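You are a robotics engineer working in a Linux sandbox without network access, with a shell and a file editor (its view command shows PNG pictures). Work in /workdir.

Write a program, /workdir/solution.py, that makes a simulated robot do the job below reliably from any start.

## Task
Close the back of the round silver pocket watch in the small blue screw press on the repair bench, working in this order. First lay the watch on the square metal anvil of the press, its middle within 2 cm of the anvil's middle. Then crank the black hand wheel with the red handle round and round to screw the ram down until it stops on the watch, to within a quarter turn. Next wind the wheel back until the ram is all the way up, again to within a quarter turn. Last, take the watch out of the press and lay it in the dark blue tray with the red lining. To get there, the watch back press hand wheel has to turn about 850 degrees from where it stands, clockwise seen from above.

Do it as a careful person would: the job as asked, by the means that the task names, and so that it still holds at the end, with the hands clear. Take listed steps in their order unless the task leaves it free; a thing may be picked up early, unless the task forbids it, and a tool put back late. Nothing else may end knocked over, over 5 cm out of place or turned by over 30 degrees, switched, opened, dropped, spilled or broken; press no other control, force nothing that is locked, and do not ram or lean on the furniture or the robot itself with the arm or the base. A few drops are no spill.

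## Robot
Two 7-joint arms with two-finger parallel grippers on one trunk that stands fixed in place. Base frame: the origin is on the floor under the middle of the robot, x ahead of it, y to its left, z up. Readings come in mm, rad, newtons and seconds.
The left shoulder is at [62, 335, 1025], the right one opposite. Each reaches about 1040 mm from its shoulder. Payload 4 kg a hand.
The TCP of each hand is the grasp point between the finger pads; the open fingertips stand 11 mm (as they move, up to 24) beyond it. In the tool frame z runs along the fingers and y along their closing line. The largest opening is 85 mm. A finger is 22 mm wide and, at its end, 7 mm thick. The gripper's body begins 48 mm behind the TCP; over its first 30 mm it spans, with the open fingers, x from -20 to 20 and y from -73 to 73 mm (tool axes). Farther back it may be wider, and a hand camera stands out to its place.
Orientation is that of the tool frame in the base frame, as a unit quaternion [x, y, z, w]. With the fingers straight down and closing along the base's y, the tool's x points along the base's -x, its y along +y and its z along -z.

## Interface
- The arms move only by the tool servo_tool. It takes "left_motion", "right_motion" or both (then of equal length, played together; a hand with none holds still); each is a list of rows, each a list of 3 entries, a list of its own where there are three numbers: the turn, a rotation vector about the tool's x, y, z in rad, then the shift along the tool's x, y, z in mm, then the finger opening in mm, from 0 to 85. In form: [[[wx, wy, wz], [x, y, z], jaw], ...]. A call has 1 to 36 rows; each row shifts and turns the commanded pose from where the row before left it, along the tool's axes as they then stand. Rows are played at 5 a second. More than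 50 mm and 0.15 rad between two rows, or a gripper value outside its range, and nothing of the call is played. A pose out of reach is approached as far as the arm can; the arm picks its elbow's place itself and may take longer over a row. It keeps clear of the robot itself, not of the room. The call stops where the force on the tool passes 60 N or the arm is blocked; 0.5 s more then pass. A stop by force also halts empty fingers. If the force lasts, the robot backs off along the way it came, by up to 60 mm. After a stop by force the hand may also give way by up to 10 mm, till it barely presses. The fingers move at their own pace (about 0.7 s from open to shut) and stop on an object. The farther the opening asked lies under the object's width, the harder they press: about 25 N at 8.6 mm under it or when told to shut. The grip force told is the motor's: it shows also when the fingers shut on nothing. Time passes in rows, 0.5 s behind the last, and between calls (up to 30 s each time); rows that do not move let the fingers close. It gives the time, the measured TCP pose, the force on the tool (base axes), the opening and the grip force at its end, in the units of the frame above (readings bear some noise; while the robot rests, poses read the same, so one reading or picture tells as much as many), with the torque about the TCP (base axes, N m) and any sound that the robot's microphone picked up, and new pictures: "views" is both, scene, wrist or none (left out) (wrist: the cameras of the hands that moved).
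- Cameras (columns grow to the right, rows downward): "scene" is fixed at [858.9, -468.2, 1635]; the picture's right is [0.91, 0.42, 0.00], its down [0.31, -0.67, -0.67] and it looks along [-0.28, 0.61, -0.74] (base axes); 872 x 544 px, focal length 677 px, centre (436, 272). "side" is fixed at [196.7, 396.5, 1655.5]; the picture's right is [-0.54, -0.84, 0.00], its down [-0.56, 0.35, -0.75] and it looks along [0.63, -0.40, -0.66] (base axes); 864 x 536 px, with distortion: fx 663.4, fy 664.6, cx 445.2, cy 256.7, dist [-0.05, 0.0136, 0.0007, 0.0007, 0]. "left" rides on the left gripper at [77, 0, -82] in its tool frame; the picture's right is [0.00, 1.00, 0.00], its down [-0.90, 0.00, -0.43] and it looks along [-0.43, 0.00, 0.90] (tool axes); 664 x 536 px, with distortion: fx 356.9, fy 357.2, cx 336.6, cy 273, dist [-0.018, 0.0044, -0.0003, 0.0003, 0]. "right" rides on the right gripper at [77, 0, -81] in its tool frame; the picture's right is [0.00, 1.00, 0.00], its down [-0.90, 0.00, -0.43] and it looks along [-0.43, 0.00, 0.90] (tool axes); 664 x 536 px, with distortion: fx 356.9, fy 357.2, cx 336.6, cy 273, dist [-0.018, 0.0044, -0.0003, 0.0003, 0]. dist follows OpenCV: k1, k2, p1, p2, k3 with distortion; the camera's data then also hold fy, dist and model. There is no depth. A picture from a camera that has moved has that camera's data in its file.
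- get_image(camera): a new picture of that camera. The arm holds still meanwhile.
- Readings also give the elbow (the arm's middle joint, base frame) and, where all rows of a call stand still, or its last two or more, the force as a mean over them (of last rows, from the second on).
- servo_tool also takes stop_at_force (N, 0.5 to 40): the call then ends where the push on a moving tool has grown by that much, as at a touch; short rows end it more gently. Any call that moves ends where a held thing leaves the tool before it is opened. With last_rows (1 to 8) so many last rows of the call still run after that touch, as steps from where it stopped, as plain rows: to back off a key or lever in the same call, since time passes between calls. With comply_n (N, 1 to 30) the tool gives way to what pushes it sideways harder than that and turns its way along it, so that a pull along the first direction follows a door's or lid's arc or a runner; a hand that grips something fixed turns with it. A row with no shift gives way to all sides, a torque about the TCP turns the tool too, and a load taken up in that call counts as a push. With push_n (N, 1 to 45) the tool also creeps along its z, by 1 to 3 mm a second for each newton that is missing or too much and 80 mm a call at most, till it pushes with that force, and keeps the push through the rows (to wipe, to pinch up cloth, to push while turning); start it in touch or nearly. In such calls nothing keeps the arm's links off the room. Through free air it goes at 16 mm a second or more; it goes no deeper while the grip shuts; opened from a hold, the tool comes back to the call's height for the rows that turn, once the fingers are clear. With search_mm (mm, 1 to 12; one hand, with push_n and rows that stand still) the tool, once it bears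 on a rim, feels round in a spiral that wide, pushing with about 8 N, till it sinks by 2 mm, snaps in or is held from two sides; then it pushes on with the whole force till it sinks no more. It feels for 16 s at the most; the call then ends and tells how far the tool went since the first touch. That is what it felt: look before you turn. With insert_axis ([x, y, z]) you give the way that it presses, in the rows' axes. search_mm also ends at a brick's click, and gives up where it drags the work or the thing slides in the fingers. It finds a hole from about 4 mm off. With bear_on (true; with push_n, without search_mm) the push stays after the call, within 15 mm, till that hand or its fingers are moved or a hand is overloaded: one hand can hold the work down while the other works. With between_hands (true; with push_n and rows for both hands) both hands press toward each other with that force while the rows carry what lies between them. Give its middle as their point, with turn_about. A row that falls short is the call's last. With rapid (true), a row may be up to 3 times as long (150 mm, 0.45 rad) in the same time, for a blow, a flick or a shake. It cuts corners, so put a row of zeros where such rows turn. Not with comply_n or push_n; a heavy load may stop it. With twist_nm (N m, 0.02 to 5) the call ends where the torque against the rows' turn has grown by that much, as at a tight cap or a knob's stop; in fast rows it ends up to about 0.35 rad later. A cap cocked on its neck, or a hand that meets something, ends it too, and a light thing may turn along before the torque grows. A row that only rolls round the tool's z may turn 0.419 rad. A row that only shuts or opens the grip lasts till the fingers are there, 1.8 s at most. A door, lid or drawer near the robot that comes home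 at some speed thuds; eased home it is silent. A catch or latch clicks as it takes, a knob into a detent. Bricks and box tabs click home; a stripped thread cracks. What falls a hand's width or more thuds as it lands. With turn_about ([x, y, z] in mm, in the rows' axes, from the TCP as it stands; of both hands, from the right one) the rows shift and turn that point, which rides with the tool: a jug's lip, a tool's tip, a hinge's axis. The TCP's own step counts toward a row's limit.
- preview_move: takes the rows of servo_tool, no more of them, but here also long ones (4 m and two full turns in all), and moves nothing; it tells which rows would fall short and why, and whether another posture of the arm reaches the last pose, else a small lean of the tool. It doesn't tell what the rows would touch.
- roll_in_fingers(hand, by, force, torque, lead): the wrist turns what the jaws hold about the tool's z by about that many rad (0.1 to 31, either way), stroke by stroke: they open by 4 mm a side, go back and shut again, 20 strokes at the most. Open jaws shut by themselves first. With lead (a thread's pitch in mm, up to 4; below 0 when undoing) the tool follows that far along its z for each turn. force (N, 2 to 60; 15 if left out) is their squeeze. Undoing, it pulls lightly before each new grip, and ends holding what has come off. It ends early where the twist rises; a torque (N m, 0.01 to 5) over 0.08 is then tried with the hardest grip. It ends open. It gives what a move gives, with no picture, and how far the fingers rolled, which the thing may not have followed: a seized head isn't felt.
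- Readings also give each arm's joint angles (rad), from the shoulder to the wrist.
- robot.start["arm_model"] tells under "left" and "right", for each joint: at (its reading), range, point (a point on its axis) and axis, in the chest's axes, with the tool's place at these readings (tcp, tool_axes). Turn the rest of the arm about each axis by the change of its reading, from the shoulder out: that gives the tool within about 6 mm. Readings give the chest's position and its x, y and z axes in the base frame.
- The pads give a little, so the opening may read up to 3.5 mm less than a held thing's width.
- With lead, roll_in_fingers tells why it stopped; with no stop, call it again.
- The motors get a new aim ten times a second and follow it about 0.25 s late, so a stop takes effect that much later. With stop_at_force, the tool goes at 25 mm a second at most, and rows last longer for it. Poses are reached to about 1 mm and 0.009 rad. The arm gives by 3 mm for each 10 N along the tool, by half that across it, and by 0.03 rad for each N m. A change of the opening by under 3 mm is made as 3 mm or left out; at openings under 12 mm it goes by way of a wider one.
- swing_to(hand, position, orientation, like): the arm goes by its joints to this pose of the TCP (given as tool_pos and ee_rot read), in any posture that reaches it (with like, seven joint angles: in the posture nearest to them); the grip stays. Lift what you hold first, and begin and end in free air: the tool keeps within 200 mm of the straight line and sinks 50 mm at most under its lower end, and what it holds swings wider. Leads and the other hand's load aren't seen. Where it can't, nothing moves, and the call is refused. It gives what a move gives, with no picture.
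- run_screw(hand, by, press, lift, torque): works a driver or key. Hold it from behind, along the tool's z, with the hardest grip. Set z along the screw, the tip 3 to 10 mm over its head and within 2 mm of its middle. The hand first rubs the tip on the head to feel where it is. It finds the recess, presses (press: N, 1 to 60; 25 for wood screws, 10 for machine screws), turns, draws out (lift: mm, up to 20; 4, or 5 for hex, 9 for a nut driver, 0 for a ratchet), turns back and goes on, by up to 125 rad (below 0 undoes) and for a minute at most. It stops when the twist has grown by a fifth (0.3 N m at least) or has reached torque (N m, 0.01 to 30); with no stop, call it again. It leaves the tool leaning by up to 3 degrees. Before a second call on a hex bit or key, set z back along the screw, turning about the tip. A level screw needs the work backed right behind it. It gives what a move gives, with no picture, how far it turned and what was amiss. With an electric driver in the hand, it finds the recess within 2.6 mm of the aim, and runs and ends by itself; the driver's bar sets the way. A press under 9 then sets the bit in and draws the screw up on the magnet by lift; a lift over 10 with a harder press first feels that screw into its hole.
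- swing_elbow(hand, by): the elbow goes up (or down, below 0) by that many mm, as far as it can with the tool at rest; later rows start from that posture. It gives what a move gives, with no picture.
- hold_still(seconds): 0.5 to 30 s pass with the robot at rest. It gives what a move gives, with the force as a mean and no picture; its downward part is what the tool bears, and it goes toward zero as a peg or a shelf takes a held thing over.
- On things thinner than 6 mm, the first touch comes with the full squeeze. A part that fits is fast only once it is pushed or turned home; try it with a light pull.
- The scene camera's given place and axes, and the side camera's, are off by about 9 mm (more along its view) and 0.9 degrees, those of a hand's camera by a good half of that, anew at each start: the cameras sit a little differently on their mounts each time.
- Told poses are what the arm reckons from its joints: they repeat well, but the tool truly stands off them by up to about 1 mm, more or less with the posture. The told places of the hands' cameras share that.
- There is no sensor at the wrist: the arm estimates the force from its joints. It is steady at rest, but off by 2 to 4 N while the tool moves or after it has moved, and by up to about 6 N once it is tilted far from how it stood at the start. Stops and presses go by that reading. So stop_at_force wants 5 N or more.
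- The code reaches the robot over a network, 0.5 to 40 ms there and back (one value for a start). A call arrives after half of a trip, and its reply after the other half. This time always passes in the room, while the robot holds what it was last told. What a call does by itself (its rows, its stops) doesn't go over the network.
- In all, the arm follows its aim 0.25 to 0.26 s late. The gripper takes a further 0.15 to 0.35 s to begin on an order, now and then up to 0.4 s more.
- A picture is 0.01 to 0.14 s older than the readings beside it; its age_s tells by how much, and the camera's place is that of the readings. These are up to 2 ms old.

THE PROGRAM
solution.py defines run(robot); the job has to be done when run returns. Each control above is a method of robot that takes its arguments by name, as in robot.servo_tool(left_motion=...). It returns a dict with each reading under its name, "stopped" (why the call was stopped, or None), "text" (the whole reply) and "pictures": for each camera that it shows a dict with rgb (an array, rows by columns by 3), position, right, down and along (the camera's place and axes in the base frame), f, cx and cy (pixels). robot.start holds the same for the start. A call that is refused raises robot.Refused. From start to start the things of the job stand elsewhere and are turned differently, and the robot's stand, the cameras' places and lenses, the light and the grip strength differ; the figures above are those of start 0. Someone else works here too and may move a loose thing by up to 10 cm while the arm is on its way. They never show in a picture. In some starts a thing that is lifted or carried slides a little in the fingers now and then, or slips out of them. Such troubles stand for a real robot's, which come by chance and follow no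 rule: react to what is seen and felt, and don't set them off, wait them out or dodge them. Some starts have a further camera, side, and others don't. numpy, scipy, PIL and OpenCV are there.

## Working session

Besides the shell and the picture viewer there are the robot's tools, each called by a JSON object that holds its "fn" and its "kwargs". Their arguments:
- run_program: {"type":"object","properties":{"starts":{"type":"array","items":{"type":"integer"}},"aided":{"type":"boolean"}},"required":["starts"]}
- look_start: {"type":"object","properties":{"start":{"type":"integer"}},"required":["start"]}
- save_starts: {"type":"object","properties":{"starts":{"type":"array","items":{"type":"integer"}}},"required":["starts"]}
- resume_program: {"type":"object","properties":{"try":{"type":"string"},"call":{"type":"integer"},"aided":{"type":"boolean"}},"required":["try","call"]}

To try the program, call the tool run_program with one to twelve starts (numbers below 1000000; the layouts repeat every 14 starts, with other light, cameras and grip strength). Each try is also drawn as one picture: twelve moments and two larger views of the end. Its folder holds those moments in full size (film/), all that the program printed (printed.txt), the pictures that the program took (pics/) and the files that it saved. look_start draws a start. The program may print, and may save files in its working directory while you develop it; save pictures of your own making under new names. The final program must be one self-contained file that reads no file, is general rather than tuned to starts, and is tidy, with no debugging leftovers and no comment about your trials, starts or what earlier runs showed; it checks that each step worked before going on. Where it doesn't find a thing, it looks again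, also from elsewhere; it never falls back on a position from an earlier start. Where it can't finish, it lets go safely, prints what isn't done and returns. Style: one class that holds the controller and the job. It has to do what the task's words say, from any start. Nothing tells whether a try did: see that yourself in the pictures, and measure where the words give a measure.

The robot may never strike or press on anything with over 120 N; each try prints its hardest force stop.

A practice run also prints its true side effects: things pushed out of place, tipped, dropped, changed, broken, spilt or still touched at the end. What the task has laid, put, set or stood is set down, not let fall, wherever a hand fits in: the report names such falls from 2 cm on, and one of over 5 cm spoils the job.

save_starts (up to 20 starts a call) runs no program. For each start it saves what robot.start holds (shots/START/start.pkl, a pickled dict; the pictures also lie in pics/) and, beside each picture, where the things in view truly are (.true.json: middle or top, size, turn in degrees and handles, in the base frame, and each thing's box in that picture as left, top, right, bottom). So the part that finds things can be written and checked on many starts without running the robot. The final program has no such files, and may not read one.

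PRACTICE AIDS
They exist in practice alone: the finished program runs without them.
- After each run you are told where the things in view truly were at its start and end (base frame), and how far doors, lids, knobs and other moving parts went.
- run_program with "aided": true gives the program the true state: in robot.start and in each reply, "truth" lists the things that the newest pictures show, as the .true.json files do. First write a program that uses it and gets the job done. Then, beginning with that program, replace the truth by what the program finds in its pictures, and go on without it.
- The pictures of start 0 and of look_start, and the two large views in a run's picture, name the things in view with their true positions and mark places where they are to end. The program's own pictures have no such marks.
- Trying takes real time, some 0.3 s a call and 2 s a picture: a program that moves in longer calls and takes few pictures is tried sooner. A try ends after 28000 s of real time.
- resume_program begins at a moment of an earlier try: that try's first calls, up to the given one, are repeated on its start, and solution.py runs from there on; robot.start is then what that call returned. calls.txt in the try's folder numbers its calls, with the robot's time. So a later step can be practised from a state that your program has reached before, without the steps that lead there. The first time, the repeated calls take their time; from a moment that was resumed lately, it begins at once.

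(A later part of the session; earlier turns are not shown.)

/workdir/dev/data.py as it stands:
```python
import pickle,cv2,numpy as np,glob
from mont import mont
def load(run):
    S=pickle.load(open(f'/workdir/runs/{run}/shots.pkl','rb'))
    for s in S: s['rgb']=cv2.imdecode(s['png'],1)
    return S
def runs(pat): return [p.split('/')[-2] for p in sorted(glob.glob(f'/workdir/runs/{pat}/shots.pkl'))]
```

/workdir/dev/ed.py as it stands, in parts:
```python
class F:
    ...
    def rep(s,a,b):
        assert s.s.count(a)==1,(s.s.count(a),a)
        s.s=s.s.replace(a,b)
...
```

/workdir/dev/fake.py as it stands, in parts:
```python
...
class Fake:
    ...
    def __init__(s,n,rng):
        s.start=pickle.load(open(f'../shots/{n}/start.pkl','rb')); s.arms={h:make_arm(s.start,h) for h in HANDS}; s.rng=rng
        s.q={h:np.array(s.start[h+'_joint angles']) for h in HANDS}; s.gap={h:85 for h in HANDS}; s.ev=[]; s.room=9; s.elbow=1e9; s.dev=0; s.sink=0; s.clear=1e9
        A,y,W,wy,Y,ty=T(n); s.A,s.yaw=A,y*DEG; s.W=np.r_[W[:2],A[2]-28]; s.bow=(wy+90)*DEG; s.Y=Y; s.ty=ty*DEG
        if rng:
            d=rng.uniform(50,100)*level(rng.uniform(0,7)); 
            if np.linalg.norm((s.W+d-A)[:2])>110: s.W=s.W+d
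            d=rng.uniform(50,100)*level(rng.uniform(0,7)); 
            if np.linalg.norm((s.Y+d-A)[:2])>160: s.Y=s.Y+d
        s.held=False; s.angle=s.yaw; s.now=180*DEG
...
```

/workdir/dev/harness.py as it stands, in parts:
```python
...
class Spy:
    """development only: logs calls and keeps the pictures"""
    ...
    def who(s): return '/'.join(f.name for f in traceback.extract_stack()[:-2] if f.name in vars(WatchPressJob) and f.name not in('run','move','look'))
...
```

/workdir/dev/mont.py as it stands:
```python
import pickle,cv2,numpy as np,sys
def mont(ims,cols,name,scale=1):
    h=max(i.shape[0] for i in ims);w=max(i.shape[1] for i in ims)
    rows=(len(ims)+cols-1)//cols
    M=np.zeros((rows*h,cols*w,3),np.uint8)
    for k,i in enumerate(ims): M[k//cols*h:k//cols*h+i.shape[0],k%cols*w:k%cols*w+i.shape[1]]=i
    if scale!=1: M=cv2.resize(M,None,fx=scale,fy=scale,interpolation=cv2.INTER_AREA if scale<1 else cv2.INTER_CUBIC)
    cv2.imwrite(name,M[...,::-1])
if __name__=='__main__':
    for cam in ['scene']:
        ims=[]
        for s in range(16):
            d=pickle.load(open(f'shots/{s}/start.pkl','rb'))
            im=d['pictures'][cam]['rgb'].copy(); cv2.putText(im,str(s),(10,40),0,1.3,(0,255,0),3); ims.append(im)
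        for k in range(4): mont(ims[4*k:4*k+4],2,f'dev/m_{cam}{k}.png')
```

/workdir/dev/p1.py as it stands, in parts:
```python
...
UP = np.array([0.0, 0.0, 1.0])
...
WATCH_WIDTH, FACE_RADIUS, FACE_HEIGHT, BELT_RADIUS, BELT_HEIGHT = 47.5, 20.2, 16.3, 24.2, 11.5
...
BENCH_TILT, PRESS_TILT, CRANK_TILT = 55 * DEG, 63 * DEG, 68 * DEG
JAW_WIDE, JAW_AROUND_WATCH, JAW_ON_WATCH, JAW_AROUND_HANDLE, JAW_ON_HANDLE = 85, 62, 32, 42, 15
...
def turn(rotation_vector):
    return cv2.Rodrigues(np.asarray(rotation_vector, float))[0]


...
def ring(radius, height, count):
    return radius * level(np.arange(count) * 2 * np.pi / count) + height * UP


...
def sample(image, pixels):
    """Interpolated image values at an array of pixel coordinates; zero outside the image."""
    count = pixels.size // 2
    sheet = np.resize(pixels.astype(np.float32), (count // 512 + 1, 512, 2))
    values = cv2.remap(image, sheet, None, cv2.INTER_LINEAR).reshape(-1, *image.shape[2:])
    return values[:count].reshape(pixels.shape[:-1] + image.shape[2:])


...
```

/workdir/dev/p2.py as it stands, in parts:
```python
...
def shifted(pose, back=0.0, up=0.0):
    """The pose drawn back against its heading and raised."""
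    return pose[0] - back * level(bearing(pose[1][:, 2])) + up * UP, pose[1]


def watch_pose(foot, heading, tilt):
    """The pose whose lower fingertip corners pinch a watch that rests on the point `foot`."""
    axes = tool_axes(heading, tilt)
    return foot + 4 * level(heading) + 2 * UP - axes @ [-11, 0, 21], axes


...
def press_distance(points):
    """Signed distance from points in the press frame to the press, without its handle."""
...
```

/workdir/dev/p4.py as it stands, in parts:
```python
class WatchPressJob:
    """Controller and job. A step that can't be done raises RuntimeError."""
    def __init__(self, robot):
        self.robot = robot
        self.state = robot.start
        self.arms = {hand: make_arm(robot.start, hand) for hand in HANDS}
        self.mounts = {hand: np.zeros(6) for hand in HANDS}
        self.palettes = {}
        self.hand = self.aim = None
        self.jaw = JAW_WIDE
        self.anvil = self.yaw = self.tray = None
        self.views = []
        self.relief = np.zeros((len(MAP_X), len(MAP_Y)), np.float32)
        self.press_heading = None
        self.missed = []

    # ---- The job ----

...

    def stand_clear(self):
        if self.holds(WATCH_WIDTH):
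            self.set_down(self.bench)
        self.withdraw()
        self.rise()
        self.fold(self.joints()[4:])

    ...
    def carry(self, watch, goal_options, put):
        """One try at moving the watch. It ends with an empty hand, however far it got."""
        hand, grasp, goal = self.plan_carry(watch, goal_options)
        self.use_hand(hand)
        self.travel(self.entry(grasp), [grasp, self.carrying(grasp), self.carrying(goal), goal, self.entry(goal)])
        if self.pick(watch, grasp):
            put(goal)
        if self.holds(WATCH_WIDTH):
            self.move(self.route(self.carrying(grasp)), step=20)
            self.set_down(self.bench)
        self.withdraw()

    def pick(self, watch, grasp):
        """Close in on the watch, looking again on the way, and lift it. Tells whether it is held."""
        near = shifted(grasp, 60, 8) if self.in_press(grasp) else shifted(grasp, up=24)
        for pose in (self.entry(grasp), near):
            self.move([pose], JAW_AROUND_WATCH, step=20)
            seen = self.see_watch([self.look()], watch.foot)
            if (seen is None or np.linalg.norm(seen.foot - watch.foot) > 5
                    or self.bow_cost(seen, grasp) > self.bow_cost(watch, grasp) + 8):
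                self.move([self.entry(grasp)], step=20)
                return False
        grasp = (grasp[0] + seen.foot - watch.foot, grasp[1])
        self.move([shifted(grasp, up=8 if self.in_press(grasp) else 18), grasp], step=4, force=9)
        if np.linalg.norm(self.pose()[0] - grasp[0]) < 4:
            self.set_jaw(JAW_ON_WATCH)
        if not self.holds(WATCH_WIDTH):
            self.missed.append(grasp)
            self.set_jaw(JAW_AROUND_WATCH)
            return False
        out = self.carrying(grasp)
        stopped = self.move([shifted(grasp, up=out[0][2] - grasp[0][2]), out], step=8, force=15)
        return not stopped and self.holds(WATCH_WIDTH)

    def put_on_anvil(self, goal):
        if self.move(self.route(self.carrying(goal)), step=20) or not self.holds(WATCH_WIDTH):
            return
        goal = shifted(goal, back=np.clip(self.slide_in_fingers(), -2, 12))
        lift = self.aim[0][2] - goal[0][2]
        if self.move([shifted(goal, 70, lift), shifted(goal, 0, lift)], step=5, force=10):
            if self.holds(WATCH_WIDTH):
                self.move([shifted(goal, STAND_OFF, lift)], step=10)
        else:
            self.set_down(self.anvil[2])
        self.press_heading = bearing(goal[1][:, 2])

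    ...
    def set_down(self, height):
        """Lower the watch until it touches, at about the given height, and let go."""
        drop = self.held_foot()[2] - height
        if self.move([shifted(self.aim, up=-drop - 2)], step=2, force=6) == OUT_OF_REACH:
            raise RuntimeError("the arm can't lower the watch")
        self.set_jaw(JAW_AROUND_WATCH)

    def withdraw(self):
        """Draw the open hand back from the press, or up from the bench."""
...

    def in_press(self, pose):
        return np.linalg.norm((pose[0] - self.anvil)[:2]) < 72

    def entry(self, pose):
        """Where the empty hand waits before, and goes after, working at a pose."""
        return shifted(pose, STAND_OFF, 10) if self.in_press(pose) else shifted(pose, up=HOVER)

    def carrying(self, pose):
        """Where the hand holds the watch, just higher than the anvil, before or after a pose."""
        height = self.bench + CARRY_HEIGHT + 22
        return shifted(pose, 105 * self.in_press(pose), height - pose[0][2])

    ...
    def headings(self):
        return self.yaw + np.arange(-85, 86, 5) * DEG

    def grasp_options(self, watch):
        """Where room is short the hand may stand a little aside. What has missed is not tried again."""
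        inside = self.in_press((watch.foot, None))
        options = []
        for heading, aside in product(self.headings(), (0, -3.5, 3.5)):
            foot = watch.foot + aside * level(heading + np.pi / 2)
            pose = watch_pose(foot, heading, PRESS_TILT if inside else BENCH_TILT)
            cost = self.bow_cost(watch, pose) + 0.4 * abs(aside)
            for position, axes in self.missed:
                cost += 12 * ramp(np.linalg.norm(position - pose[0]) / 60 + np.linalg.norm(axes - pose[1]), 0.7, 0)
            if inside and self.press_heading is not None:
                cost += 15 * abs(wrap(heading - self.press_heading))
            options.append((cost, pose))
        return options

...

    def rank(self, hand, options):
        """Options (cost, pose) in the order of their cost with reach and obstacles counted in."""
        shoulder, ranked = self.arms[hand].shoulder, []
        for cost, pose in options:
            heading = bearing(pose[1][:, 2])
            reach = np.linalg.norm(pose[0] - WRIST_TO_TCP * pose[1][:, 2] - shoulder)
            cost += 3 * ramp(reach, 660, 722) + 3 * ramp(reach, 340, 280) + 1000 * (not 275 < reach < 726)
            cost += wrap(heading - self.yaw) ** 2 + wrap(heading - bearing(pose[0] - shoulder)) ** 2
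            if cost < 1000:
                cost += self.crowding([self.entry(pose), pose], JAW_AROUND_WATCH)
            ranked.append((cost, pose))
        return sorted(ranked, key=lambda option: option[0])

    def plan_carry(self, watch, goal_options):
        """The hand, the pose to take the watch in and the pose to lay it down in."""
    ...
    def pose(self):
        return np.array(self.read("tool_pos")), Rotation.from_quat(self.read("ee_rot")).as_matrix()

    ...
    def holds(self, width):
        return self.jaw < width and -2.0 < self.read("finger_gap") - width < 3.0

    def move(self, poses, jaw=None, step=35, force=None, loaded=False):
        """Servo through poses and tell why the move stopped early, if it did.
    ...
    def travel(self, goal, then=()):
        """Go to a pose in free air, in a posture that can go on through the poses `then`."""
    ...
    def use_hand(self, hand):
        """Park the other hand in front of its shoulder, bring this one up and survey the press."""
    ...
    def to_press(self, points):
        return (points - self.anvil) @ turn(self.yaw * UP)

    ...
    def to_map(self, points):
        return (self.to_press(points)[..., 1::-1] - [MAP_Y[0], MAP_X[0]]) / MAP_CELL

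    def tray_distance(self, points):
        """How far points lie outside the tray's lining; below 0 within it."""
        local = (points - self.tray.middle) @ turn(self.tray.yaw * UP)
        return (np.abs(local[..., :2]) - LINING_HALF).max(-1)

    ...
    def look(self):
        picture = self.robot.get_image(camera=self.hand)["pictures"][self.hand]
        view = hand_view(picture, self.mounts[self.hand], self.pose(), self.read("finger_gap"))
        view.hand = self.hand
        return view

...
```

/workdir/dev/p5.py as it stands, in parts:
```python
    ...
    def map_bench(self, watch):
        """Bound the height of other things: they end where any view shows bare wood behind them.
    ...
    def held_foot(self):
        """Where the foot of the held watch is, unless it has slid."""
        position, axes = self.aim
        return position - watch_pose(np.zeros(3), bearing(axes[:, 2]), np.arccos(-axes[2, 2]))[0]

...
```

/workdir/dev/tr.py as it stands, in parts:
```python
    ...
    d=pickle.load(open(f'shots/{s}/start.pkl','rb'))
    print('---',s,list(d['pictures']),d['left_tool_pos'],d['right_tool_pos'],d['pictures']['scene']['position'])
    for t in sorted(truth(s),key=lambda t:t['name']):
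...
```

```bash
cd /workdir/runs; for s in 112 113; do sed -n '/unload_press/,$p' 012_start$s/log.txt | grep -v "pic " | tail -15 | ../dev/sh_ 130; echo; done; cd ../dev; python - <<'E'
from data import *
ims=[]
for s in ('012_start112','012_start113'):
    S=load(s); ims+=[x['rgb'] for x in S[-4:-1]]
mont(ims,3,'a.png')
E
```

```text
 -> see_tray (middle=([ 832.1, -129.5, 849.1]), yaw=1.77)
202.7 put_in_tray l [826, -128, 905] F [0, 1, 0] g 46.8 32.1 
 -> see_tray (middle=([ 832.1, -129.5, 849.1]), yaw=1.77)
207.1 put_in_tray/set_down l [826, -128, 873] F [-1, 0, 3] g 46.8 31.9 
208.6 put_in_tray/set_down/set_jaw l [826, -128, 871] F [0, 0, 1] g 61.9 0.0 
210.8 withdraw l [826, -127, 982] F [1, -1, -2] g 61.9 0.0 
 -> see_watch (foot=([ 833.1, -131.3, 849.1]), bow=6.23)
 -> see_tray None
212.6 find_tray/look_round/overlook/change_posture/rise l [796, -120, 1096] F [1, 2, 0] g 85.2 0.1 
216.5 find_tray/look_round/overlook/change_posture/fold/swing SWING l [531, 167, 1216] F [1, 0, -1] g 85.2 0.2 
218.8 find_tray/look_round/overlook/change_posture/fold/swing SWING l [534, 180, 1212] F [0, 0, 0] g 85.2 0.0 
220.8 find_tray/look_round/overlook/change_posture/swing SWING l [691, 124, 1105] F [1, 1, 2] g 85.2 0.0 
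 -> see_tray (middle=([ 832.1, -129.5, 849.1]), yaw=1.77)
221.8 stand_clear/rise l [691, 124, 1105] F [1, 1, 2] g 85.2 0.0 
223.8 stand_clear/fold/swing SWING l [534, 179, 1213] F [1, 1, 0] g 85.2 0.0 

 -> see_watch (foot=([881.3, 167.4, 880.3]), bow=None)
208.8 pick l [870, 168, 901] F [0, 0, -1] g 62.0 0.0 
210.5 pick/set_jaw l [870, 168, 901] F [0, 0, 0] g 47.7 31.5 
215.8 pick l [766, 182, 914] F [1, -1, -2] g 47.7 31.4 
221.1 put_in_tray l [742, -197, 912] F [-1, 1, -2] g 47.7 31.4 
 -> see_tray (middle=([ 799. , -233.9, 856.3]), yaw=1.50)
223.4 put_in_tray l [792, -230, 912] F [1, 1, -1] g 47.7 32.1 
 -> see_tray (middle=([ 799. , -233.9, 856.3]), yaw=1.50)
227.8 put_in_tray/set_down l [793, -230, 881] F [0, 0, 4] g 47.7 31.7 
229.3 put_in_tray/set_down/set_jaw l [793, -230, 878] F [0, 0, 2] g 62.3 0.1 
231.4 withdraw l [792, -230, 988] F [0, 0, -2] g 62.3 0.0 
 -> see_watch (foot=([ 800. , -237.3, 856.3]), bow=5.60)
 -> see_tray (middle=([ 799. , -233.9, 856.3]), yaw=1.50)
233.4 stand_clear/rise l [766, -215, 1102] F [0, 0, 0] g 62.3 0.1 
237.5 stand_clear/fold/swing SWING l [546, 216, 1217] F [-1, -2, -1] g 62.3 0.1 
```

View /workdir/dev/a.png

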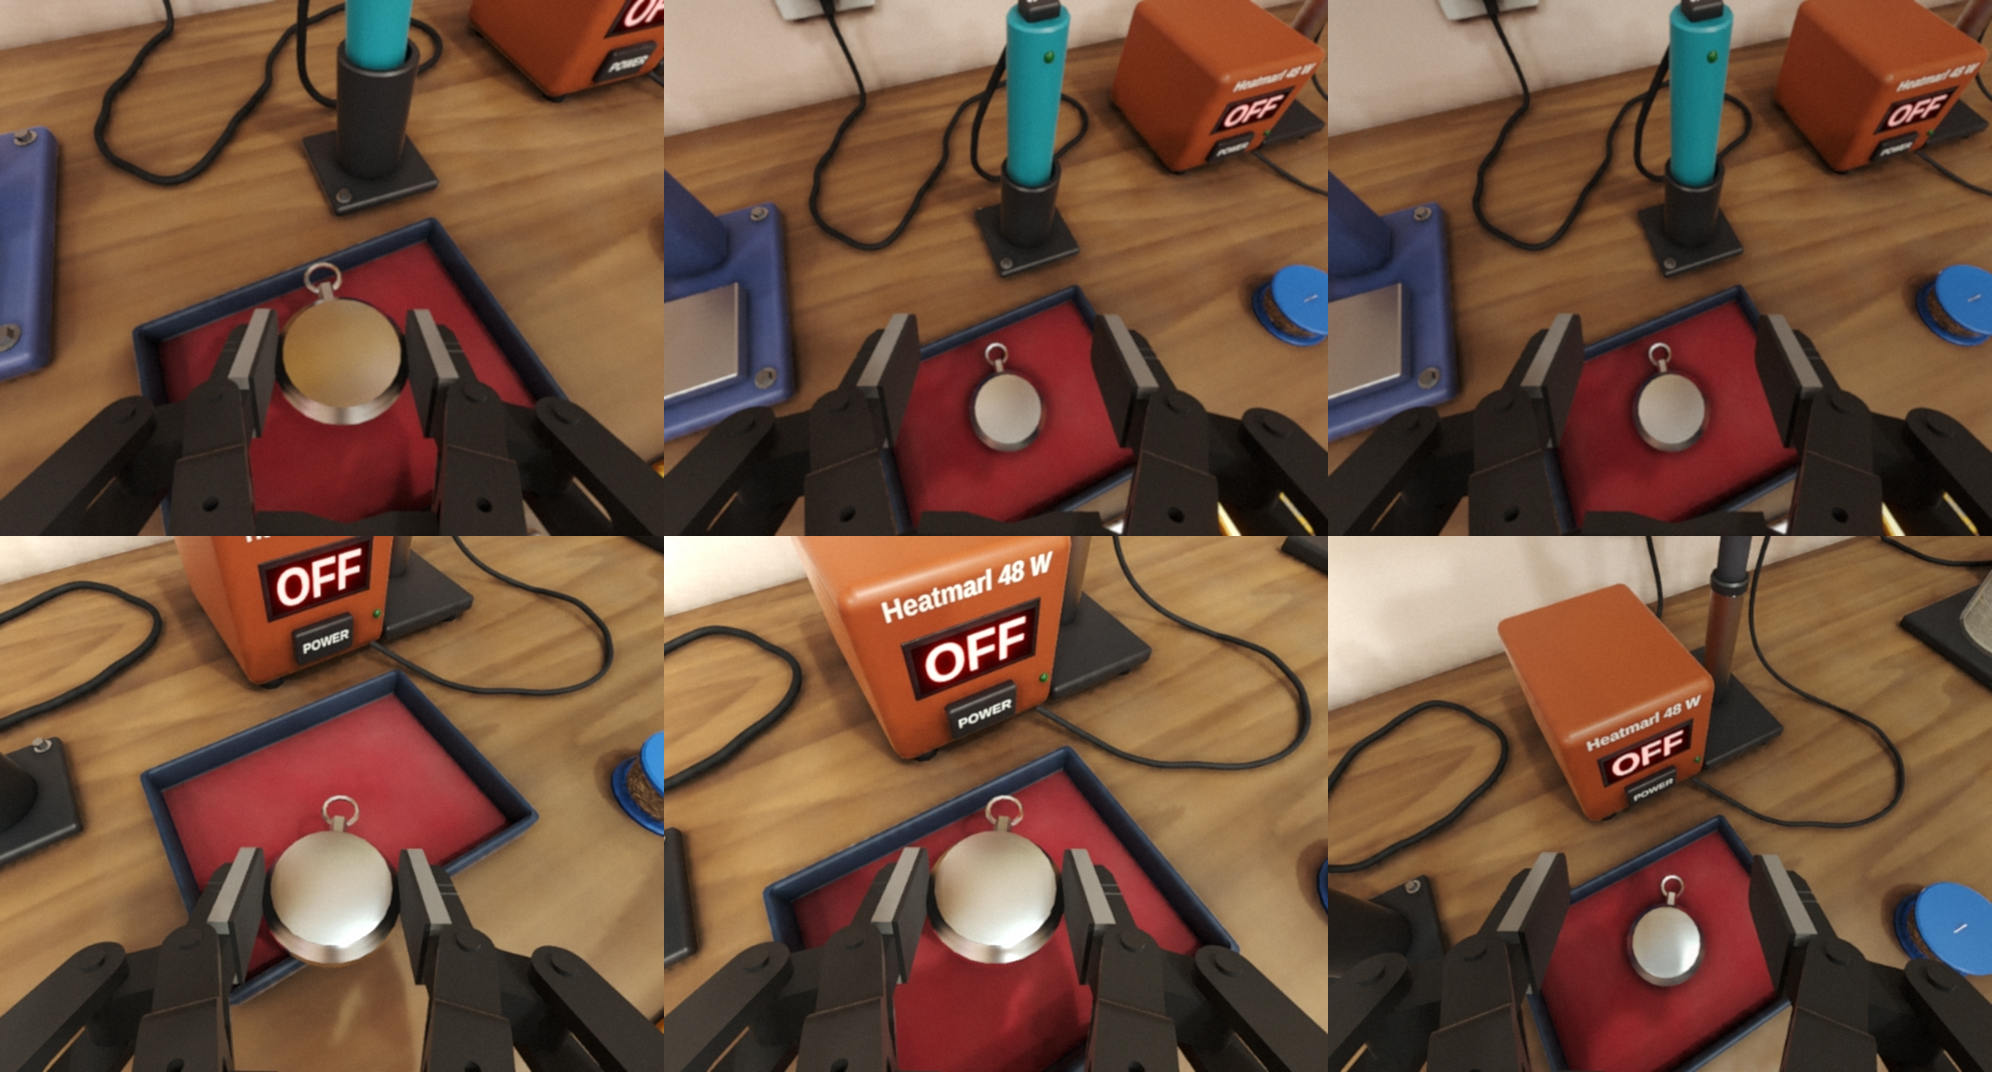

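```bash
cd /workdir/dev && python - <<'E'
from ed import F
import pickle
with F('p4.py') as f:
    f.rep('''            raise RuntimeError("the arm can't lower the watch")
''','''            raise RuntimeError("the arm can't lower the watch")
        self.move([shifted(self.aim, up=self.pose()[0][2] - self.aim[0][2])], loaded=True)
''')
    f.rep('at about the given height, and let go.','at about the given height, ease off and let go.')
    f.rep('''        hand, grasp, goal = self.plan_carry(watch, goal_options)
        self.use_hand(hand)
''','''        if len(self.missed) > 1 and not self.on_anvil(watch):
            self.slide_clear(watch)
            return
        hand, grasp, goal = self.plan_carry(watch, goal_options)
        self.use_hand(hand)
''')
    f.rep('''        out = self.carrying(grasp)
''','''        self.missed = []
        out = self.carrying(grasp)
''')
    f.rep('''    def put_on_anvil(''','''    def slide_clear(self, watch):
        """Slide a watch that can't be gripped where it lies to a freer spot, fingertips on its back."""
        steps = ring(35, 0, 24)
        rims = watch.foot + steps[:, None] + ring(BELT_RADIUS + 8, 5, 16)
        room = np.minimum(press_distance(self.to_press(rims)), np.abs(self.tray_distance(rims)))
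        step = steps[(room - sample(self.relief, self.to_map(rims))).min(1).argmax()]
        top = watch.foot + BELT_HEIGHT * UP
        touch = self.rank(self.hand, [(0, watch_pose(top, heading, BENCH_TILT)) for heading in self.headings()], 16)[0][1]
        self.travel(self.entry(touch), [touch])
        self.move([shifted(touch, up=25)] * 4, 16)
        self.move([shifted(touch, up=-5)], step=2, force=6)
        self.move([shifted(self.aim, up=-2), (touch[0] + step - 3 * UP, touch[1])], step=4, force=20, loaded=True)
        self.move([shifted(self.aim, up=25)])
        self.missed = []
        self.withdraw()

    def put_on_anvil(''')
    f.rep('def rank(self, hand, options):','def rank(self, hand, options, jaw=JAW_AROUND_WATCH):')
    f.rep('pose], JAW_AROUND_WATCH)\n            ranked','pose], jaw)\n            ranked')
    f.rep('''    def in_press(''','''    def on_anvil(self, watch):
        return watch.foot[2] > self.anvil[2] - 1

    def in_press(''')
    f.rep('''    def stand_clear(self):
''','''    def stand_clear(self):
        self.aim = self.pose()
''')
keys={tuple(pickle.load(open(f'../shots/{n}/start.pkl','rb'))['left_tool_pos'])+(round(pickle.load(open(f'../shots/{n}/start.pkl','rb'))['pictures']['scene']['position'][0]),):n for n in range(60)}
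print(len(keys))
open('keys.py','w').write('\nKEYS='+repr(keys)+'\n')
E
cat > trouble.py <<'E'

PLAN={0:('anvil',42),1:('anvil',60),2:('rim',6),3:('drag',),5:('switch',),6:('anvil',50),7:('drag',),8:('rim',0)}
plain_run=run
def run(robot):
    n=KEYS.get(tuple(robot.start['left_tool_pos'])+(round(robot.start['pictures']['scene']['position'][0]),)); plan=list(PLAN.get(n,('none',))); print('plan',plan)
    old=Spy.servo_tool
    def servo(s,**k):
        j=s.job; h=j.hand
        if plan[0] in('anvil','rim') and j.holds(WATCH_WIDTH) and ('put_on' if plan[0]=='anvil' else 'put_in') in s.who():
            p,R=j.aim; rows=[]
            for w,d,jaw in k[h+'_motion']:
                for t in np.arange(.05,1.01,.05):
                    foot=j.held_foot()-j.aim[0]+p+R@d*t
                    if (np.linalg.norm((foot-j.anvil)[:2]) if plan[0]=='anvil' else j.tray_distance(foot))<plan[1]:
                        plan[0]='done'; z=[0,0,0]; old(s,**{h+'_motion':rows+[[(np.array(w)*t).tolist(),(np.array(d)*t).tolist(),jaw]]})
                        old(s,**{h+'_motion':[[z,z,56]]*3}); old(s,**{h+'_motion':[[z,(R.T@UP*12).tolist(),56]]}); r=old(s,**{h+'_motion':[[z,z,jaw]]*3}); r['stopped']='the held thing left'; return r
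                p,R=p+R@d,R@turn(w); rows.append([w,d,jaw])
        return old(s,**k)
    Spy.servo_tool=servo
    carry,rank=WatchPressJob.carry,WatchPressJob.rank
    def carry2(j,w,*a):
        if plan[0]=='drag': j.missed=[0,0]; j.map_bench(w); plan[0]='done'
        if plan[0]=='switch': plan[:]=['avoid',j.hand]
        carry(j,w,*a)
        if plan[0]=='avoid': plan[1]=j.hand
    def rank2(j,h,*a): return [(c+50*(plan==['avoid',h]),p) for c,p in rank(j,h,*a)]
    WatchPressJob.carry,WatchPressJob.rank=carry2,rank2
    if plan[0]!='switch': WatchPressJob.screw_down=WatchPressJob.wind_up=lambda j:0
    plain_run(robot)
E
cat p1.py p2.py p3.py p4.py p5.py harness.py keys.py trouble.py > ../solution.py
```

```text
60
```

{"fn": "run_program", "kwargs": {"starts": [0,1,2,5,6,7], "aided": true}}

```text
start 0: the program ran to its end; ended at 108 s after 77 calls; force stops 0; side effects: none; picture: runs/013_start0/film.png
truly, at the start (base frame, mm): pocket watch middle [684.0, 193.0, 860.0], turned -84.0 degrees; watch press anvil top [811.0, 152.0, 881.0], turned -84.0 degrees; watch back press hand wheel middle [816.0, 153.0, 1044.0], turned to 180.0 degrees (shut 0.0, open 1300.0); finished repairs tray top [722.0, -43.0, 857.0], turned 100.0 degrees; torch cell middle [537.0, 354.0, 878.0], turned -84.0 degrees; gift plaque middle [627.0, -69.0, 857.0], turned -84.0 degrees; pocket watch middle [604.0, 241.0, 860.0], turned -79.0 degrees; pocket watch middle [615.0, 141.0, 860.0], turned -79.0 degrees; torch cell middle [532.0, 404.0, 878.0], turned -84.0 degrees; gift plaque middle [639.0, -178.0, 857.0], turned -84.0 degrees
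truly, at the end (base frame, mm): pocket watch middle [743.0, 155.0, 869.0], turned -61.0 degrees; watch press anvil top [811.0, 152.0, 881.0], turned -84.0 degrees; watch back press hand wheel middle [816.0, 153.0, 1044.0], turned to 180.0 degrees (shut 0.0, open 1300.0); finished repairs tray top [722.0, -43.0, 857.0], turned 100.0 degrees; cell tester probe arm middle [726.0, 425.0, 985.0], turned to 95.0 degrees (shut -2.0, open 95.0); torch cell middle [537.0, 354.0, 878.0], turned -84.0 degrees; pocket watch middle [604.0, 241.0, 860.0], turned -79.0 degrees; watch back press ram middle [811.0, 152.0, 949.0], slid to 5.0 (shut 0.0, open 36.0); pocket watch middle [615.0, 141.0, 860.0], turned -79.0 degrees; torch cell middle [532.0, 404.0, 878.0], turned -84.0 degrees; watch box middle [964.0, 286.0, 1318.0], turned -85.0 degrees; watch box middle [968.0, 178.0, 1318.0], turned -85.0 degrees; watch box lid middle [964.0, 286.0, 1344.0], turned to -0.0 degrees (shut 0.0, open 105.0); watch box lid middle [968.0, 178.0, 1344.0], turned to -0.0 degrees (shut 0.0, open 105.0); torch cell middle [526.0, 454.0, 878.0], turned -84.0 degrees; watch box middle [946.0, 397.0, 1318.0], turned -82.0 degrees
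truly, parts that move: watch back press hand wheel turns from 0 (shut) to 1300 (open) degrees: 180 at the start, 180 to 180 on the way, 180 at the end; watch back press ram slides from 0 (shut) to 36 (open) mm: 5 at the start, 5 to 5 on the way, 5 at the end; cell tester probe arm turns from -2 (shut) to 95 (open) degrees: 95 at the start, 95 to 95 on the way, 95 at the end; demagnetiser key slides from 0 (shut) to 2 (open) mm: -0 at the start, -0 to -0 on the way, -0 at the end; watch box lid turns from 0 (shut) to 105 (open) degrees: -0 at the start, -0 to -0 on the way, -0 at the end; watch box lid turns from 0 (shut) to 105 (open) degrees: -0 at the start, -0 to -0 on the way, -0 at the end; watch box lid turns from 0 (shut) to 105 (open) degrees: -0 at the start, -0 to -0 on the way, -0 at the end; engraving pen switch slides from 0 (shut) to 2 (open) mm: -0 at the start, -0 to -0 on the way, -0 at the end
plan ['anvil', 42]
Stopped: the watch does not lie in the middle of the anvil. Not done: lay the watch on the anvil; screw the ram down onto the watch; wind the ram all the way up; lay the watch in the tray
cpu 22

start 1: the program ran to its end; ended at 106 s after 82 calls; force stops 0; side effects: none; picture: runs/013_start1/film.png
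truly, at the start (base frame, mm): pocket watch middle [793.0, 85.0, 863.0], turned -91.0 degrees; watch press anvil top [882.0, 167.0, 885.0], turned -92.0 degrees; watch back press hand wheel middle [887.0, 167.0, 1047.0], turned to 180.0 degrees (shut 0.0, open 1300.0); finished repairs tray top [799.0, -232.0, 861.0], turned -92.0 degrees; gift plaque middle [630.0, -180.0, 861.0], turned -92.0 degrees
truly, at the end (base frame, mm): pocket watch middle [814.0, 174.0, 873.0], turned -84.0 degrees; watch press anvil top [882.0, 167.0, 885.0], turned -92.0 degrees; watch back press hand wheel middle [887.0, 167.0, 1047.0], turned to 180.0 degrees (shut 0.0, open 1300.0); finished repairs tray top [799.0, -232.0, 861.0], turned -92.0 degrees; pocket watch middle [650.0, 130.0, 863.0], turned -87.0 degrees; gift plaque middle [626.0, -289.0, 861.0], turned -92.0 degrees; torch cell middle [640.0, 405.0, 882.0], turned -92.0 degrees; pendant middle [633.0, -385.0, 864.0], turned 148.0 degrees; cell tester probe arm middle [836.0, 449.0, 988.0], turned to 95.0 degrees (shut -2.0, open 95.0); pendant middle [630.0, -475.0, 864.0], turned 88.0 degrees; torch cell middle [641.0, 455.0, 882.0], turned -92.0 degrees; watch back press ram middle [882.0, 167.0, 953.0], slid to 5.0 (shut 0.0, open 36.0); gift plaque middle [630.0, -180.0, 861.0], turned -92.0 degrees
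truly, parts that move: watch back press hand wheel turns from 0 (shut) to 1300 (open) degrees: 180 at the start, 180 to 180 on the way, 180 at the end; cell tester probe arm turns from -2 (shut) to 95 (open) degrees: 95 at the start, 95 to 95 on the way, 95 at the end; watch back press ram slides from 0 (shut) to 36 (open) mm: 5 at the start, 5 to 5 on the way, 5 at the end; demagnetiser key slides from 0 (shut) to 2 (open) mm: -0 at the start, -0 to -0 on the way, -0 at the end; engraving pen switch slides from 0 (shut) to 2 (open) mm: -0 at the start, -0 to -0 on the way, -0 at the end; repair bench second upper drawer slides from 0 (shut) to 340 (open) mm: 0 at the start, 0 to 0 on the way, 0 at the end; cell charger go key slides from 0 (shut) to 2 (open) mm: -0 at the start, -0 to -0 on the way, -0 at the end
plan ['anvil', 60]
Stopped: the watch does not lie in the middle of the anvil. Not done: lay the watch on the anvil; screw the ram down onto the watch; wind the ram all the way up; lay the watch in the tray
cpu 24

start 2: the program ran to its end; ended at 113 s after 60 calls; force stops 0; side effects: none; picture: runs/013_start2/film.png
truly, at the start (base frame, mm): pocket watch middle [721.0, -233.0, 860.0], turned -163.0 degrees; watch press anvil top [809.0, -324.0, 881.0], turned -131.0 degrees; watch back press hand wheel middle [814.0, -327.0, 1044.0], turned to 180.0 degrees (shut 0.0, open 1300.0); finished repairs tray top [652.0, -372.0, 857.0], turned 130.0 degrees; pocket watch middle [670.0, -134.0, 860.0], turned -126.0 degrees; gift plaque middle [451.0, -367.0, 857.0], turned -131.0 degrees; gift plaque middle [524.0, -285.0, 857.0], turned -131.0 degrees; pocket watch middle [736.0, -59.0, 860.0], turned -126.0 degrees; solder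 reel middle [452.0, -502.0, 866.0], turned 49.0 degrees; torch cell middle [774.0, 14.0, 878.0], turned -131.0 degrees; engraving pen switch middle [662.0, -521.0, 1023.0], slid to -0.0 (shut 0.0, open 2.0)
truly, at the end (base frame, mm): pocket watch middle [648.0, -314.0, 872.0], turned -140.0 degrees; watch press anvil top [809.0, -324.0, 881.0], turned -131.0 degrees; watch back press hand wheel middle [814.0, -327.0, 1044.0], turned to 180.0 degrees (shut 0.0, open 1300.0); finished repairs tray top [652.0, -372.0, 857.0], turned 130.0 degrees; engraving pen switch middle [662.0, -521.0, 1023.0], slid to -0.0 (shut 0.0, open 2.0); engraving pen middle [660.0, -523.0, 941.0], turned -131.0 degrees; gift plaque middle [524.0, -285.0, 857.0], turned -131.0 degrees; watch back press ram middle [809.0, -324.0, 949.0], slid to 5.0 (shut 0.0, open 36.0); finished repairs tray middle [652.0, -372.0, 863.0], turned 130.0 degrees; watch box middle [865.0, -504.0, 1318.0], turned -131.0 degrees; watch box middle [796.0, -591.0, 1318.0], turned -129.0 degrees; gift plaque middle [451.0, -367.0, 857.0], turned -131.0 degrees; watch box lid middle [865.0, -503.0, 1344.0], turned to -0.0 degrees (shut 0.0, open 105.0); watch box lid middle [796.0, -591.0, 1344.0], turned to -0.0 degrees (shut 0.0, open 105.0); watch box middle [935.0, -423.0, 1318.0], turned -133.0 degrees; solder reel middle [452.0, -502.0, 866.0], turned 49.0 degrees
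truly, parts that move: watch back press hand wheel turns from 0 (shut) to 1300 (open) degrees: 180 at the start, 180 to 180 on the way, 180 at the end; engraving pen switch slides from 0 (shut) to 2 (open) mm: -0 at the start, -0 to -0 on the way, -0 at the end; watch back press ram slides from 0 (shut) to 36 (open) mm: 5 at the start, 5 to 5 on the way, 5 at the end; watch box lid turns from 0 (shut) to 105 (open) degrees: -0 at the start, -0 to -0 on the way, -0 at the end; watch box lid turns from 0 (shut) to 105 (open) degrees: -0 at the start, -0 to -0 on the way, -0 at the end; watch box lid turns from 0 (shut) to 105 (open) degrees: -0 at the start, -0 to -0 on the way, -0 at the end; demagnetiser key slides from 0 (shut) to 2 (open) mm: -0 at the start, -0 to -0 on the way, -0 at the end; cell tester probe arm turns from -2 (shut) to 95 (open) degrees: 95 at the start, 95 to 95 on the way, 95 at the end
plan ['rim', 6]
Done: lay the watch on the anvil
Done: screw the ram down onto the watch
Done: wind the ram all the way up
Done: lay the watch in the tray
cpu 12

start 5: the program ran to its end; ended at 271 s after 143 calls; force stops 0; side effects: none; picture: runs/013_start5/film.png
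truly, at the start (base frame, mm): pocket watch middle [779.0, -143.0, 860.0], turned 59.0 degrees; watch press anvil top [833.0, 96.0, 882.0], turned -88.0 degrees; watch back press hand wheel middle [839.0, 96.0, 1044.0], turned to 180.0 degrees (shut 0.0, open 1300.0); finished repairs tray top [723.0, -302.0, 858.0], turned 92.0 degrees; torch cell middle [573.0, 315.0, 879.0], turned -88.0 degrees; pocket watch middle [605.0, 60.0, 860.0], turned -83.0 degrees; gift plaque middle [608.0, -250.0, 858.0], turned -88.0 degrees; torch cell middle [571.0, 365.0, 879.0], turned -88.0 degrees; pocket watch middle [609.0, -40.0, 860.0], turned -83.0 degrees
truly, at the end (base frame, mm): pocket watch middle [725.0, -302.0, 864.0], turned 24.0 degrees; watch press anvil top [833.0, 96.0, 882.0], turned -88.0 degrees; watch back press hand wheel middle [828.0, 96.0, 1044.0], turned to 0.0 degrees (shut 0.0, open 1300.0); finished repairs tray top [723.0, -302.0, 858.0], turned 92.0 degrees; torch cell middle [573.0, 315.0, 879.0], turned -88.0 degrees; pocket watch middle [605.0, 60.0, 860.0], turned -83.0 degrees; cell tester probe arm middle [766.0, 373.0, 985.0], turned to 95.0 degrees (shut -2.0, open 95.0); torch cell middle [571.0, 365.0, 879.0], turned -88.0 degrees; watch back press ram middle [833.0, 96.0, 954.0], slid to 0.0 (shut 0.0, open 36.0); gift plaque middle [613.0, -360.0, 858.0], turned -88.0 degrees; gift plaque middle [608.0, -250.0, 858.0], turned -88.0 degrees; pocket watch middle [609.0, -40.0, 860.0], turned -83.0 degrees; torch cell middle [569.0, 415.0, 879.0], turned -88.0 degrees; cell tester middle [706.0, 371.0, 893.0], turned -88.0 degrees; pendant middle [628.0, -474.0, 861.0], turned 152.0 degrees
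truly, parts that move: watch back press hand wheel turns from 0 (shut) to 1300 (open) degrees: 180 at the start, 0 to 1055 on the way, 0 at the end; cell tester probe arm turns from -2 (shut) to 95 (open) degrees: 95 at the start, 95 to 95 on the way, 95 at the end; watch back press ram slides from 0 (shut) to 36 (open) mm: 5 at the start, 0 to 29.3 on the way, 0 at the end; demagnetiser key slides from 0 (shut) to 2 (open) mm: -0 at the start, -0 to -0 on the way, -0 at the end; bulb tester key slides from 0 (shut) to 2 (open) mm: -0 at the start, -0 to -0 on the way, -0 at the end; engraving pen switch slides from 0 (shut) to 2 (open) mm: -0 at the start, -0 to -0 on the way, -0 at the end; soldering station switch slides from 0 (shut) to 2 (open) mm: -0 at the start, -0 to -0 on the way, -0 at the end; repair bench second upper drawer slides from 0 (shut) to 340 (open) mm: 0 at the start, 0 to 0 on the way, 0 at the end
plan ['switch']
Done: lay the watch on the anvil
The ram stopped after 872 degrees clockwise.
Done: screw the ram down onto the watch
The ram reached its top after 1054 degrees back.
Done: wind the ram all the way up
Done: lay the watch in the tray
cpu 16

start 6: the program ran to its end; ended at 114 s after 62 calls; force stops 0; side effects: none; picture: runs/013_start6/film.png
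truly, at the start (base frame, mm): pocket watch middle [781.0, 33.0, 858.0], turned 169.0 degrees; watch press anvil top [869.0, 106.0, 879.0], turned -85.0 degrees; watch back press hand wheel middle [874.0, 107.0, 1042.0], turned to 180.0 degrees (shut 0.0, open 1300.0); finished repairs tray top [771.0, -109.0, 855.0], turned 146.0 degrees; pocket watch middle [634.0, 144.0, 858.0], turned -80.0 degrees; torch cell middle [598.0, 312.0, 876.0], turned -85.0 degrees
truly, at the end (base frame, mm): pocket watch middle [769.0, 76.0, 858.0], turned 27.0 degrees; watch press anvil top [869.0, 106.0, 879.0], turned -85.0 degrees; watch back press hand wheel middle [874.0, 107.0, 1042.0], turned to 180.0 degrees (shut 0.0, open 1300.0); finished repairs tray top [771.0, -109.0, 855.0], turned 146.0 degrees; torch cell middle [598.0, 312.0, 876.0], turned -85.0 degrees; pocket watch middle [634.0, 144.0, 858.0], turned -80.0 degrees; torch cell middle [593.0, 362.0, 876.0], turned -85.0 degrees; cell tester probe arm middle [787.0, 380.0, 983.0], turned to 95.0 degrees (shut -2.0, open 95.0); pocket watch middle [643.0, 45.0, 858.0], turned -80.0 degrees; torch cell middle [589.0, 411.0, 876.0], turned -85.0 degrees; watch back press ram middle [869.0, 106.0, 947.0], slid to 5.0 (shut 0.0, open 36.0); cell tester middle [728.0, 374.0, 890.0], turned -85.0 degrees
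truly, parts that move: watch back press hand wheel turns from 0 (shut) to 1300 (open) degrees: 180 at the start, 180 to 180 on the way, 180 at the end; cell tester probe arm turns from -2 (shut) to 95 (open) degrees: 95 at the start, 95 to 95 on the way, 95 at the end; watch back press ram slides from 0 (shut) to 36 (open) mm: 5 at the start, 5 to 5 on the way, 5 at the end; demagnetiser key slides from 0 (shut) to 2 (open) mm: -0 at the start, -0 to -0 on the way, -0 at the end; bulb tester key slides from 0 (shut) to 2 (open) mm: -0 at the start, -0 to -0 on the way, -0 at the end; engraving pen switch slides from 0 (shut) to 2 (open) mm: -0 at the start, -0 to -0 on the way, -0 at the end; repair bench second upper drawer slides from 0 (shut) to 340 (open) mm: 0 at the start, 0 to 0 on the way, 0 at the end; soldering station switch slides from 0 (shut) to 2 (open) mm: -0 at the start, -0 to -0 on the way, -0 at the end
plan ['anvil', 50]
Stopped: the silver watch is nowhere to be seen. Not done: lay the watch on the anvil; screw the ram down onto the watch; wind the ram all the way up; lay the watch in the tray
cpu 20

start 7: the program ran to its end; ended at 157 s after 88 calls; force stops 0; side effects: cell tester tipped; cell tester was pushed out of place; cell tester probe was changed; picture: runs/013_start7/film.png
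truly, at the start (base frame, mm): pocket watch middle [769.0, 342.0, 854.0], turned -131.0 degrees; watch press anvil top [831.0, 434.0, 876.0], turned -95.0 degrees; watch back press hand wheel middle [836.0, 434.0, 1038.0], turned to 180.0 degrees (shut 0.0, open 1300.0); finished repairs tray top [667.0, 160.0, 852.0], turned 88.0 degrees; gift plaque middle [552.0, 14.0, 852.0], turned -95.0 degrees; pendant middle [551.0, -103.0, 855.0], turned 145.0 degrees; gift plaque middle [562.0, 123.0, 852.0], turned -95.0 degrees; solder reel middle [632.0, -94.0, 860.0], turned 85.0 degrees; pendant middle [543.0, -192.0, 855.0], turned 85.0 degrees; finished repairs tray middle [667.0, 160.0, 858.0], turned 88.0 degrees; locket middle [525.0, -281.0, 855.0], turned 65.0 degrees; engraving pen switch middle [829.0, 187.0, 1018.0], slid to -0.0 (shut 0.0, open 2.0)
truly, at the end (base frame, mm): pocket watch middle [665.0, 159.0, 858.0], turned -108.0 degrees; watch press anvil top [831.0, 434.0, 876.0], turned -95.0 degrees; watch back press hand wheel middle [836.0, 434.0, 1038.0], turned to 180.0 degrees (shut 0.0, open 1300.0); finished repairs tray top [667.0, 160.0, 852.0], turned 88.0 degrees; pocket watch middle [600.0, 431.0, 854.0], turned -90.0 degrees; pocket watch middle [591.0, 331.0, 854.0], turned -90.0 degrees; rinsing bowl middle [535.0, -393.0, 873.0], turned 85.0 degrees; locket middle [525.0, -281.0, 855.0], turned 65.0 degrees; watch back press ram middle [831.0, 434.0, 944.0], slid to 5.0 (shut 0.0, open 36.0); engraving pen switch middle [829.0, 187.0, 1018.0], slid to -0.0 (shut 0.0, open 2.0); pendant middle [543.0, -192.0, 855.0], turned 85.0 degrees; engraving pen middle [828.0, 185.0, 936.0], turned -95.0 degrees; tongs middle [456.0, -602.0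, 863.0], turned 90.0 degrees; finished repairs tray middle [667.0, 160.0, 858.0], turned 88.0 degrees; watch box middle [982.0, 322.0, 1313.0], turned -95.0 degrees; pendant middle [551.0, -103.0, 855.0], turned 145.0 degrees
truly, parts that move: watch back press hand wheel turns from 0 (shut) to 1300 (open) degrees: 180 at the start, 180 to 180 on the way, 180 at the end; engraving pen switch slides from 0 (shut) to 2 (open) mm: -0 at the start, -0 to -0 on the way, -0 at the end; watch back press ram slides from 0 (shut) to 36 (open) mm: 5 at the start, 5 to 5 on the way, 5 at the end; watch box lid turns from 0 (shut) to 105 (open) degrees: -0 at the start, -0 to -0 on the way, -0 at the end; watch box lid turns from 0 (shut) to 105 (open) degrees: -0 at the start, -0 to -0 on the way, -0 at the end; cell tester probe arm turns from -2 (shut) to 95 (open) degrees: 95 at the start, 68.5 to 95 on the way, 68.6 at the end; demagnetiser key slides from 0 (shut) to 2 (open) mm: -0 at the start, -0 to -0 on the way, -0 at the end; bulb tester key slides from 0 (shut) to 2 (open) mm: -0 at the start, -0 to 0.3 on the way, -0 at the end
plan ['drag']
Done: lay the watch on the anvil
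Done: screw the ram down onto the watch
Done: wind the ram all the way up
Done: lay the watch in the tray
cpu 20
```

```bash
cd /workdir/runs; sed -n '/see_watch/,$p' 013_start7/log.txt | grep -v -E "rise|fold" | head -32 | ../dev/sh_ 120; echo; sed -n '/put_in_tray/,$p' 013_start2/log.txt | grep -E "pic|->" | ../dev/sh_ 120 | head -20; for s in 0 1 6; do echo; sed -n '/find_watch/,$p' 013_start$s/log.txt | grep -E "pic |->" | head -7 | ../dev/sh_ 120; done
```

```text
 -> see_watch (foot=([856.2, 893.4, 847.4]), bow=None)
43.4 slide_clear/travel l [849, 890, 990] F [0, -1, -1] g 85.2 0.8 
45.1 slide_clear l [852, 890, 910] F [0, -2, 3] g 16.0 0.2 heard: click
46.8 slide_clear l [852, 890, 910] F [0, -2, 2] g 16.0 0.0 STOP r6 touch
50.0 slide_clear l [854, 919, 910] F [0, -2, 2] g 16.0 0.1 STOP r12 touch
51.4 slide_clear l [852, 919, 934] F [0, -2, 0] g 16.0 0.1 
53.5 slide_clear/withdraw/set_jaw l [852, 919, 933] F [0, -2, 0] g 62.0 0.1 
54.2 slide_clear/withdraw l [852, 919, 933] F [0, -2, 0] g 62.0 0.1 left hand out of reach, approached as far as the arm
 pic 5 left find_watch/look_round [([769.0, 342.0, 854.0], -131.0, 0)]
 -> see_watch None
63.4 find_watch/look_round/overlook/change_posture/swing SWING l [593, 409, 1107] F [0, 0, -1] g 84.8 0.1 
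 pic 6 left find_watch/look_round/overlook [([769.0, 342.0, 854.0], -131.0, 0)]
 -> see_watch None
66.6 find_watch/look_round/overlook/change_posture/swing SWING l [554, 288, 1107] F [0, 2, -1] g 84.8 0.0 
 pic 7 left find_watch/look_round/overlook [([769.0, 342.0, 854.0], -131.0, 0)]
 -> see_watch (foot=([770. , 342.5, 847.4]), bow=5.57)
 -> plan_carry ('left', [0, 5])
71.6 travel l [764, 343, 981] F [0, -1, -2] g 84.8 0.0 
72.7 pick l [764, 343, 981] F [1, -1, -2] g 62.0 0.0 
 pic 8 left pick [([769.0, 342.0, 854.0], -131.0, 0)]
 -> see_watch (foot=([769.3, 342.1, 847.4]), bow=5.57)
74.8 pick l [763, 343, 894] F [0, 1, 0] g 62.0 0.1 
 pic 9 left pick [([769.0, 342.0, 854.0], -131.0, 0)]
 -> see_watch (foot=([769.7, 342.3, 847.4]), bow=5.57)
77.1 pick l [763, 343, 874] F [-3, 0, 4] g 62.0 0.8 
78.2 pick/set_jaw l [763, 343, 874] F [-3, 0, 3] g 62.0 0.3 
81.1 withdraw l [764, 343, 978] F [-1, 0, -2] g 62.0 0.0 
 pic 10 left find_watch/look_round [([769.0, 342.0, 854.0], -131.0, 0)]
 -> see_watch (foot=([769.6, 342.3, 847.4]), bow=5.57)
 -> plan_carry ('left', [-35, 5])
85.6 travel l [762, 344, 981] F [1, 1, -3] g 62.0 0.0 
86.3 pick l [762, 344, 981] F [1, 1, -3] g 62.0 0.1 

 pic 11 right find_watch/look_round [([648.0, -314.0, 872.0], -140.0, 21)]
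 -> see_watch (foot=([ 647.8, -314.2, 857.2]), bow=5.49)
 pic 12 right find_tray/look_round [([648.0, -314.0, 872.0], -140.0, 21)]
 -> see_tray None
 pic 13 right find_tray/look_round/overlook [([648.0, -314.0, 872.0], -140.0, 21)]
 -> see_tray (middle=([ 652.1, -369.6, 857.2]), yaw=2.28)

 pic 7 left find_watch/look_round [([743.0, 155.0, 869.0], -61.0, 26)]
 -> see_watch (foot=([748.9, 153.9, 852.4]), bow=None)
 -> plan_carry ('left', [-5, -10])
 pic 8 left pick [([743.0, 155.0, 869.0], -61.0, 26)]
 -> see_watch (foot=([743.6, 154.8, 852.4]), bow=None)
 pic 9 left find_watch/look_round [([743.0, 155.0, 869.0], -61.0, 26)]
 -> see_watch (foot=([750.1, 155.2, 852.4]), bow=None)

 pic 7 left find_watch/look_round [([814.0, 174.0, 873.0], -84.0, 25)]
 -> see_watch (foot=([819.6, 171.9, 857.3]), bow=None)
 -> plan_carry ('left', [-5, -5])
 pic 8 left pick [([814.0, 174.0, 873.0], -84.0, 25)]
 -> see_watch (foot=([813.2, 173.2, 857.3]), bow=None)
 pic 9 left find_watch/look_round [([814.0, 174.0, 873.0], -84.0, 25)]
 -> see_watch (foot=([813.1, 173. , 857.3]), bow=None)

 pic 7 left find_watch/look_round [([769.0, 76.0, 858.0], 27.0, 180)]
 -> see_watch None
 pic 8 left find_watch/look_round/overlook [([769.0, 76.0, 858.0], 27.0, 180)]
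 -> see_watch None
 pic 9 left find_watch/look_round/overlook [([769.0, 76.0, 858.0], 27.0, 180)]
 -> see_watch None
 pic 10 left find_watch/look_round/overlook [([769.0, 76.0, 858.0], 27.0, 180)]
```

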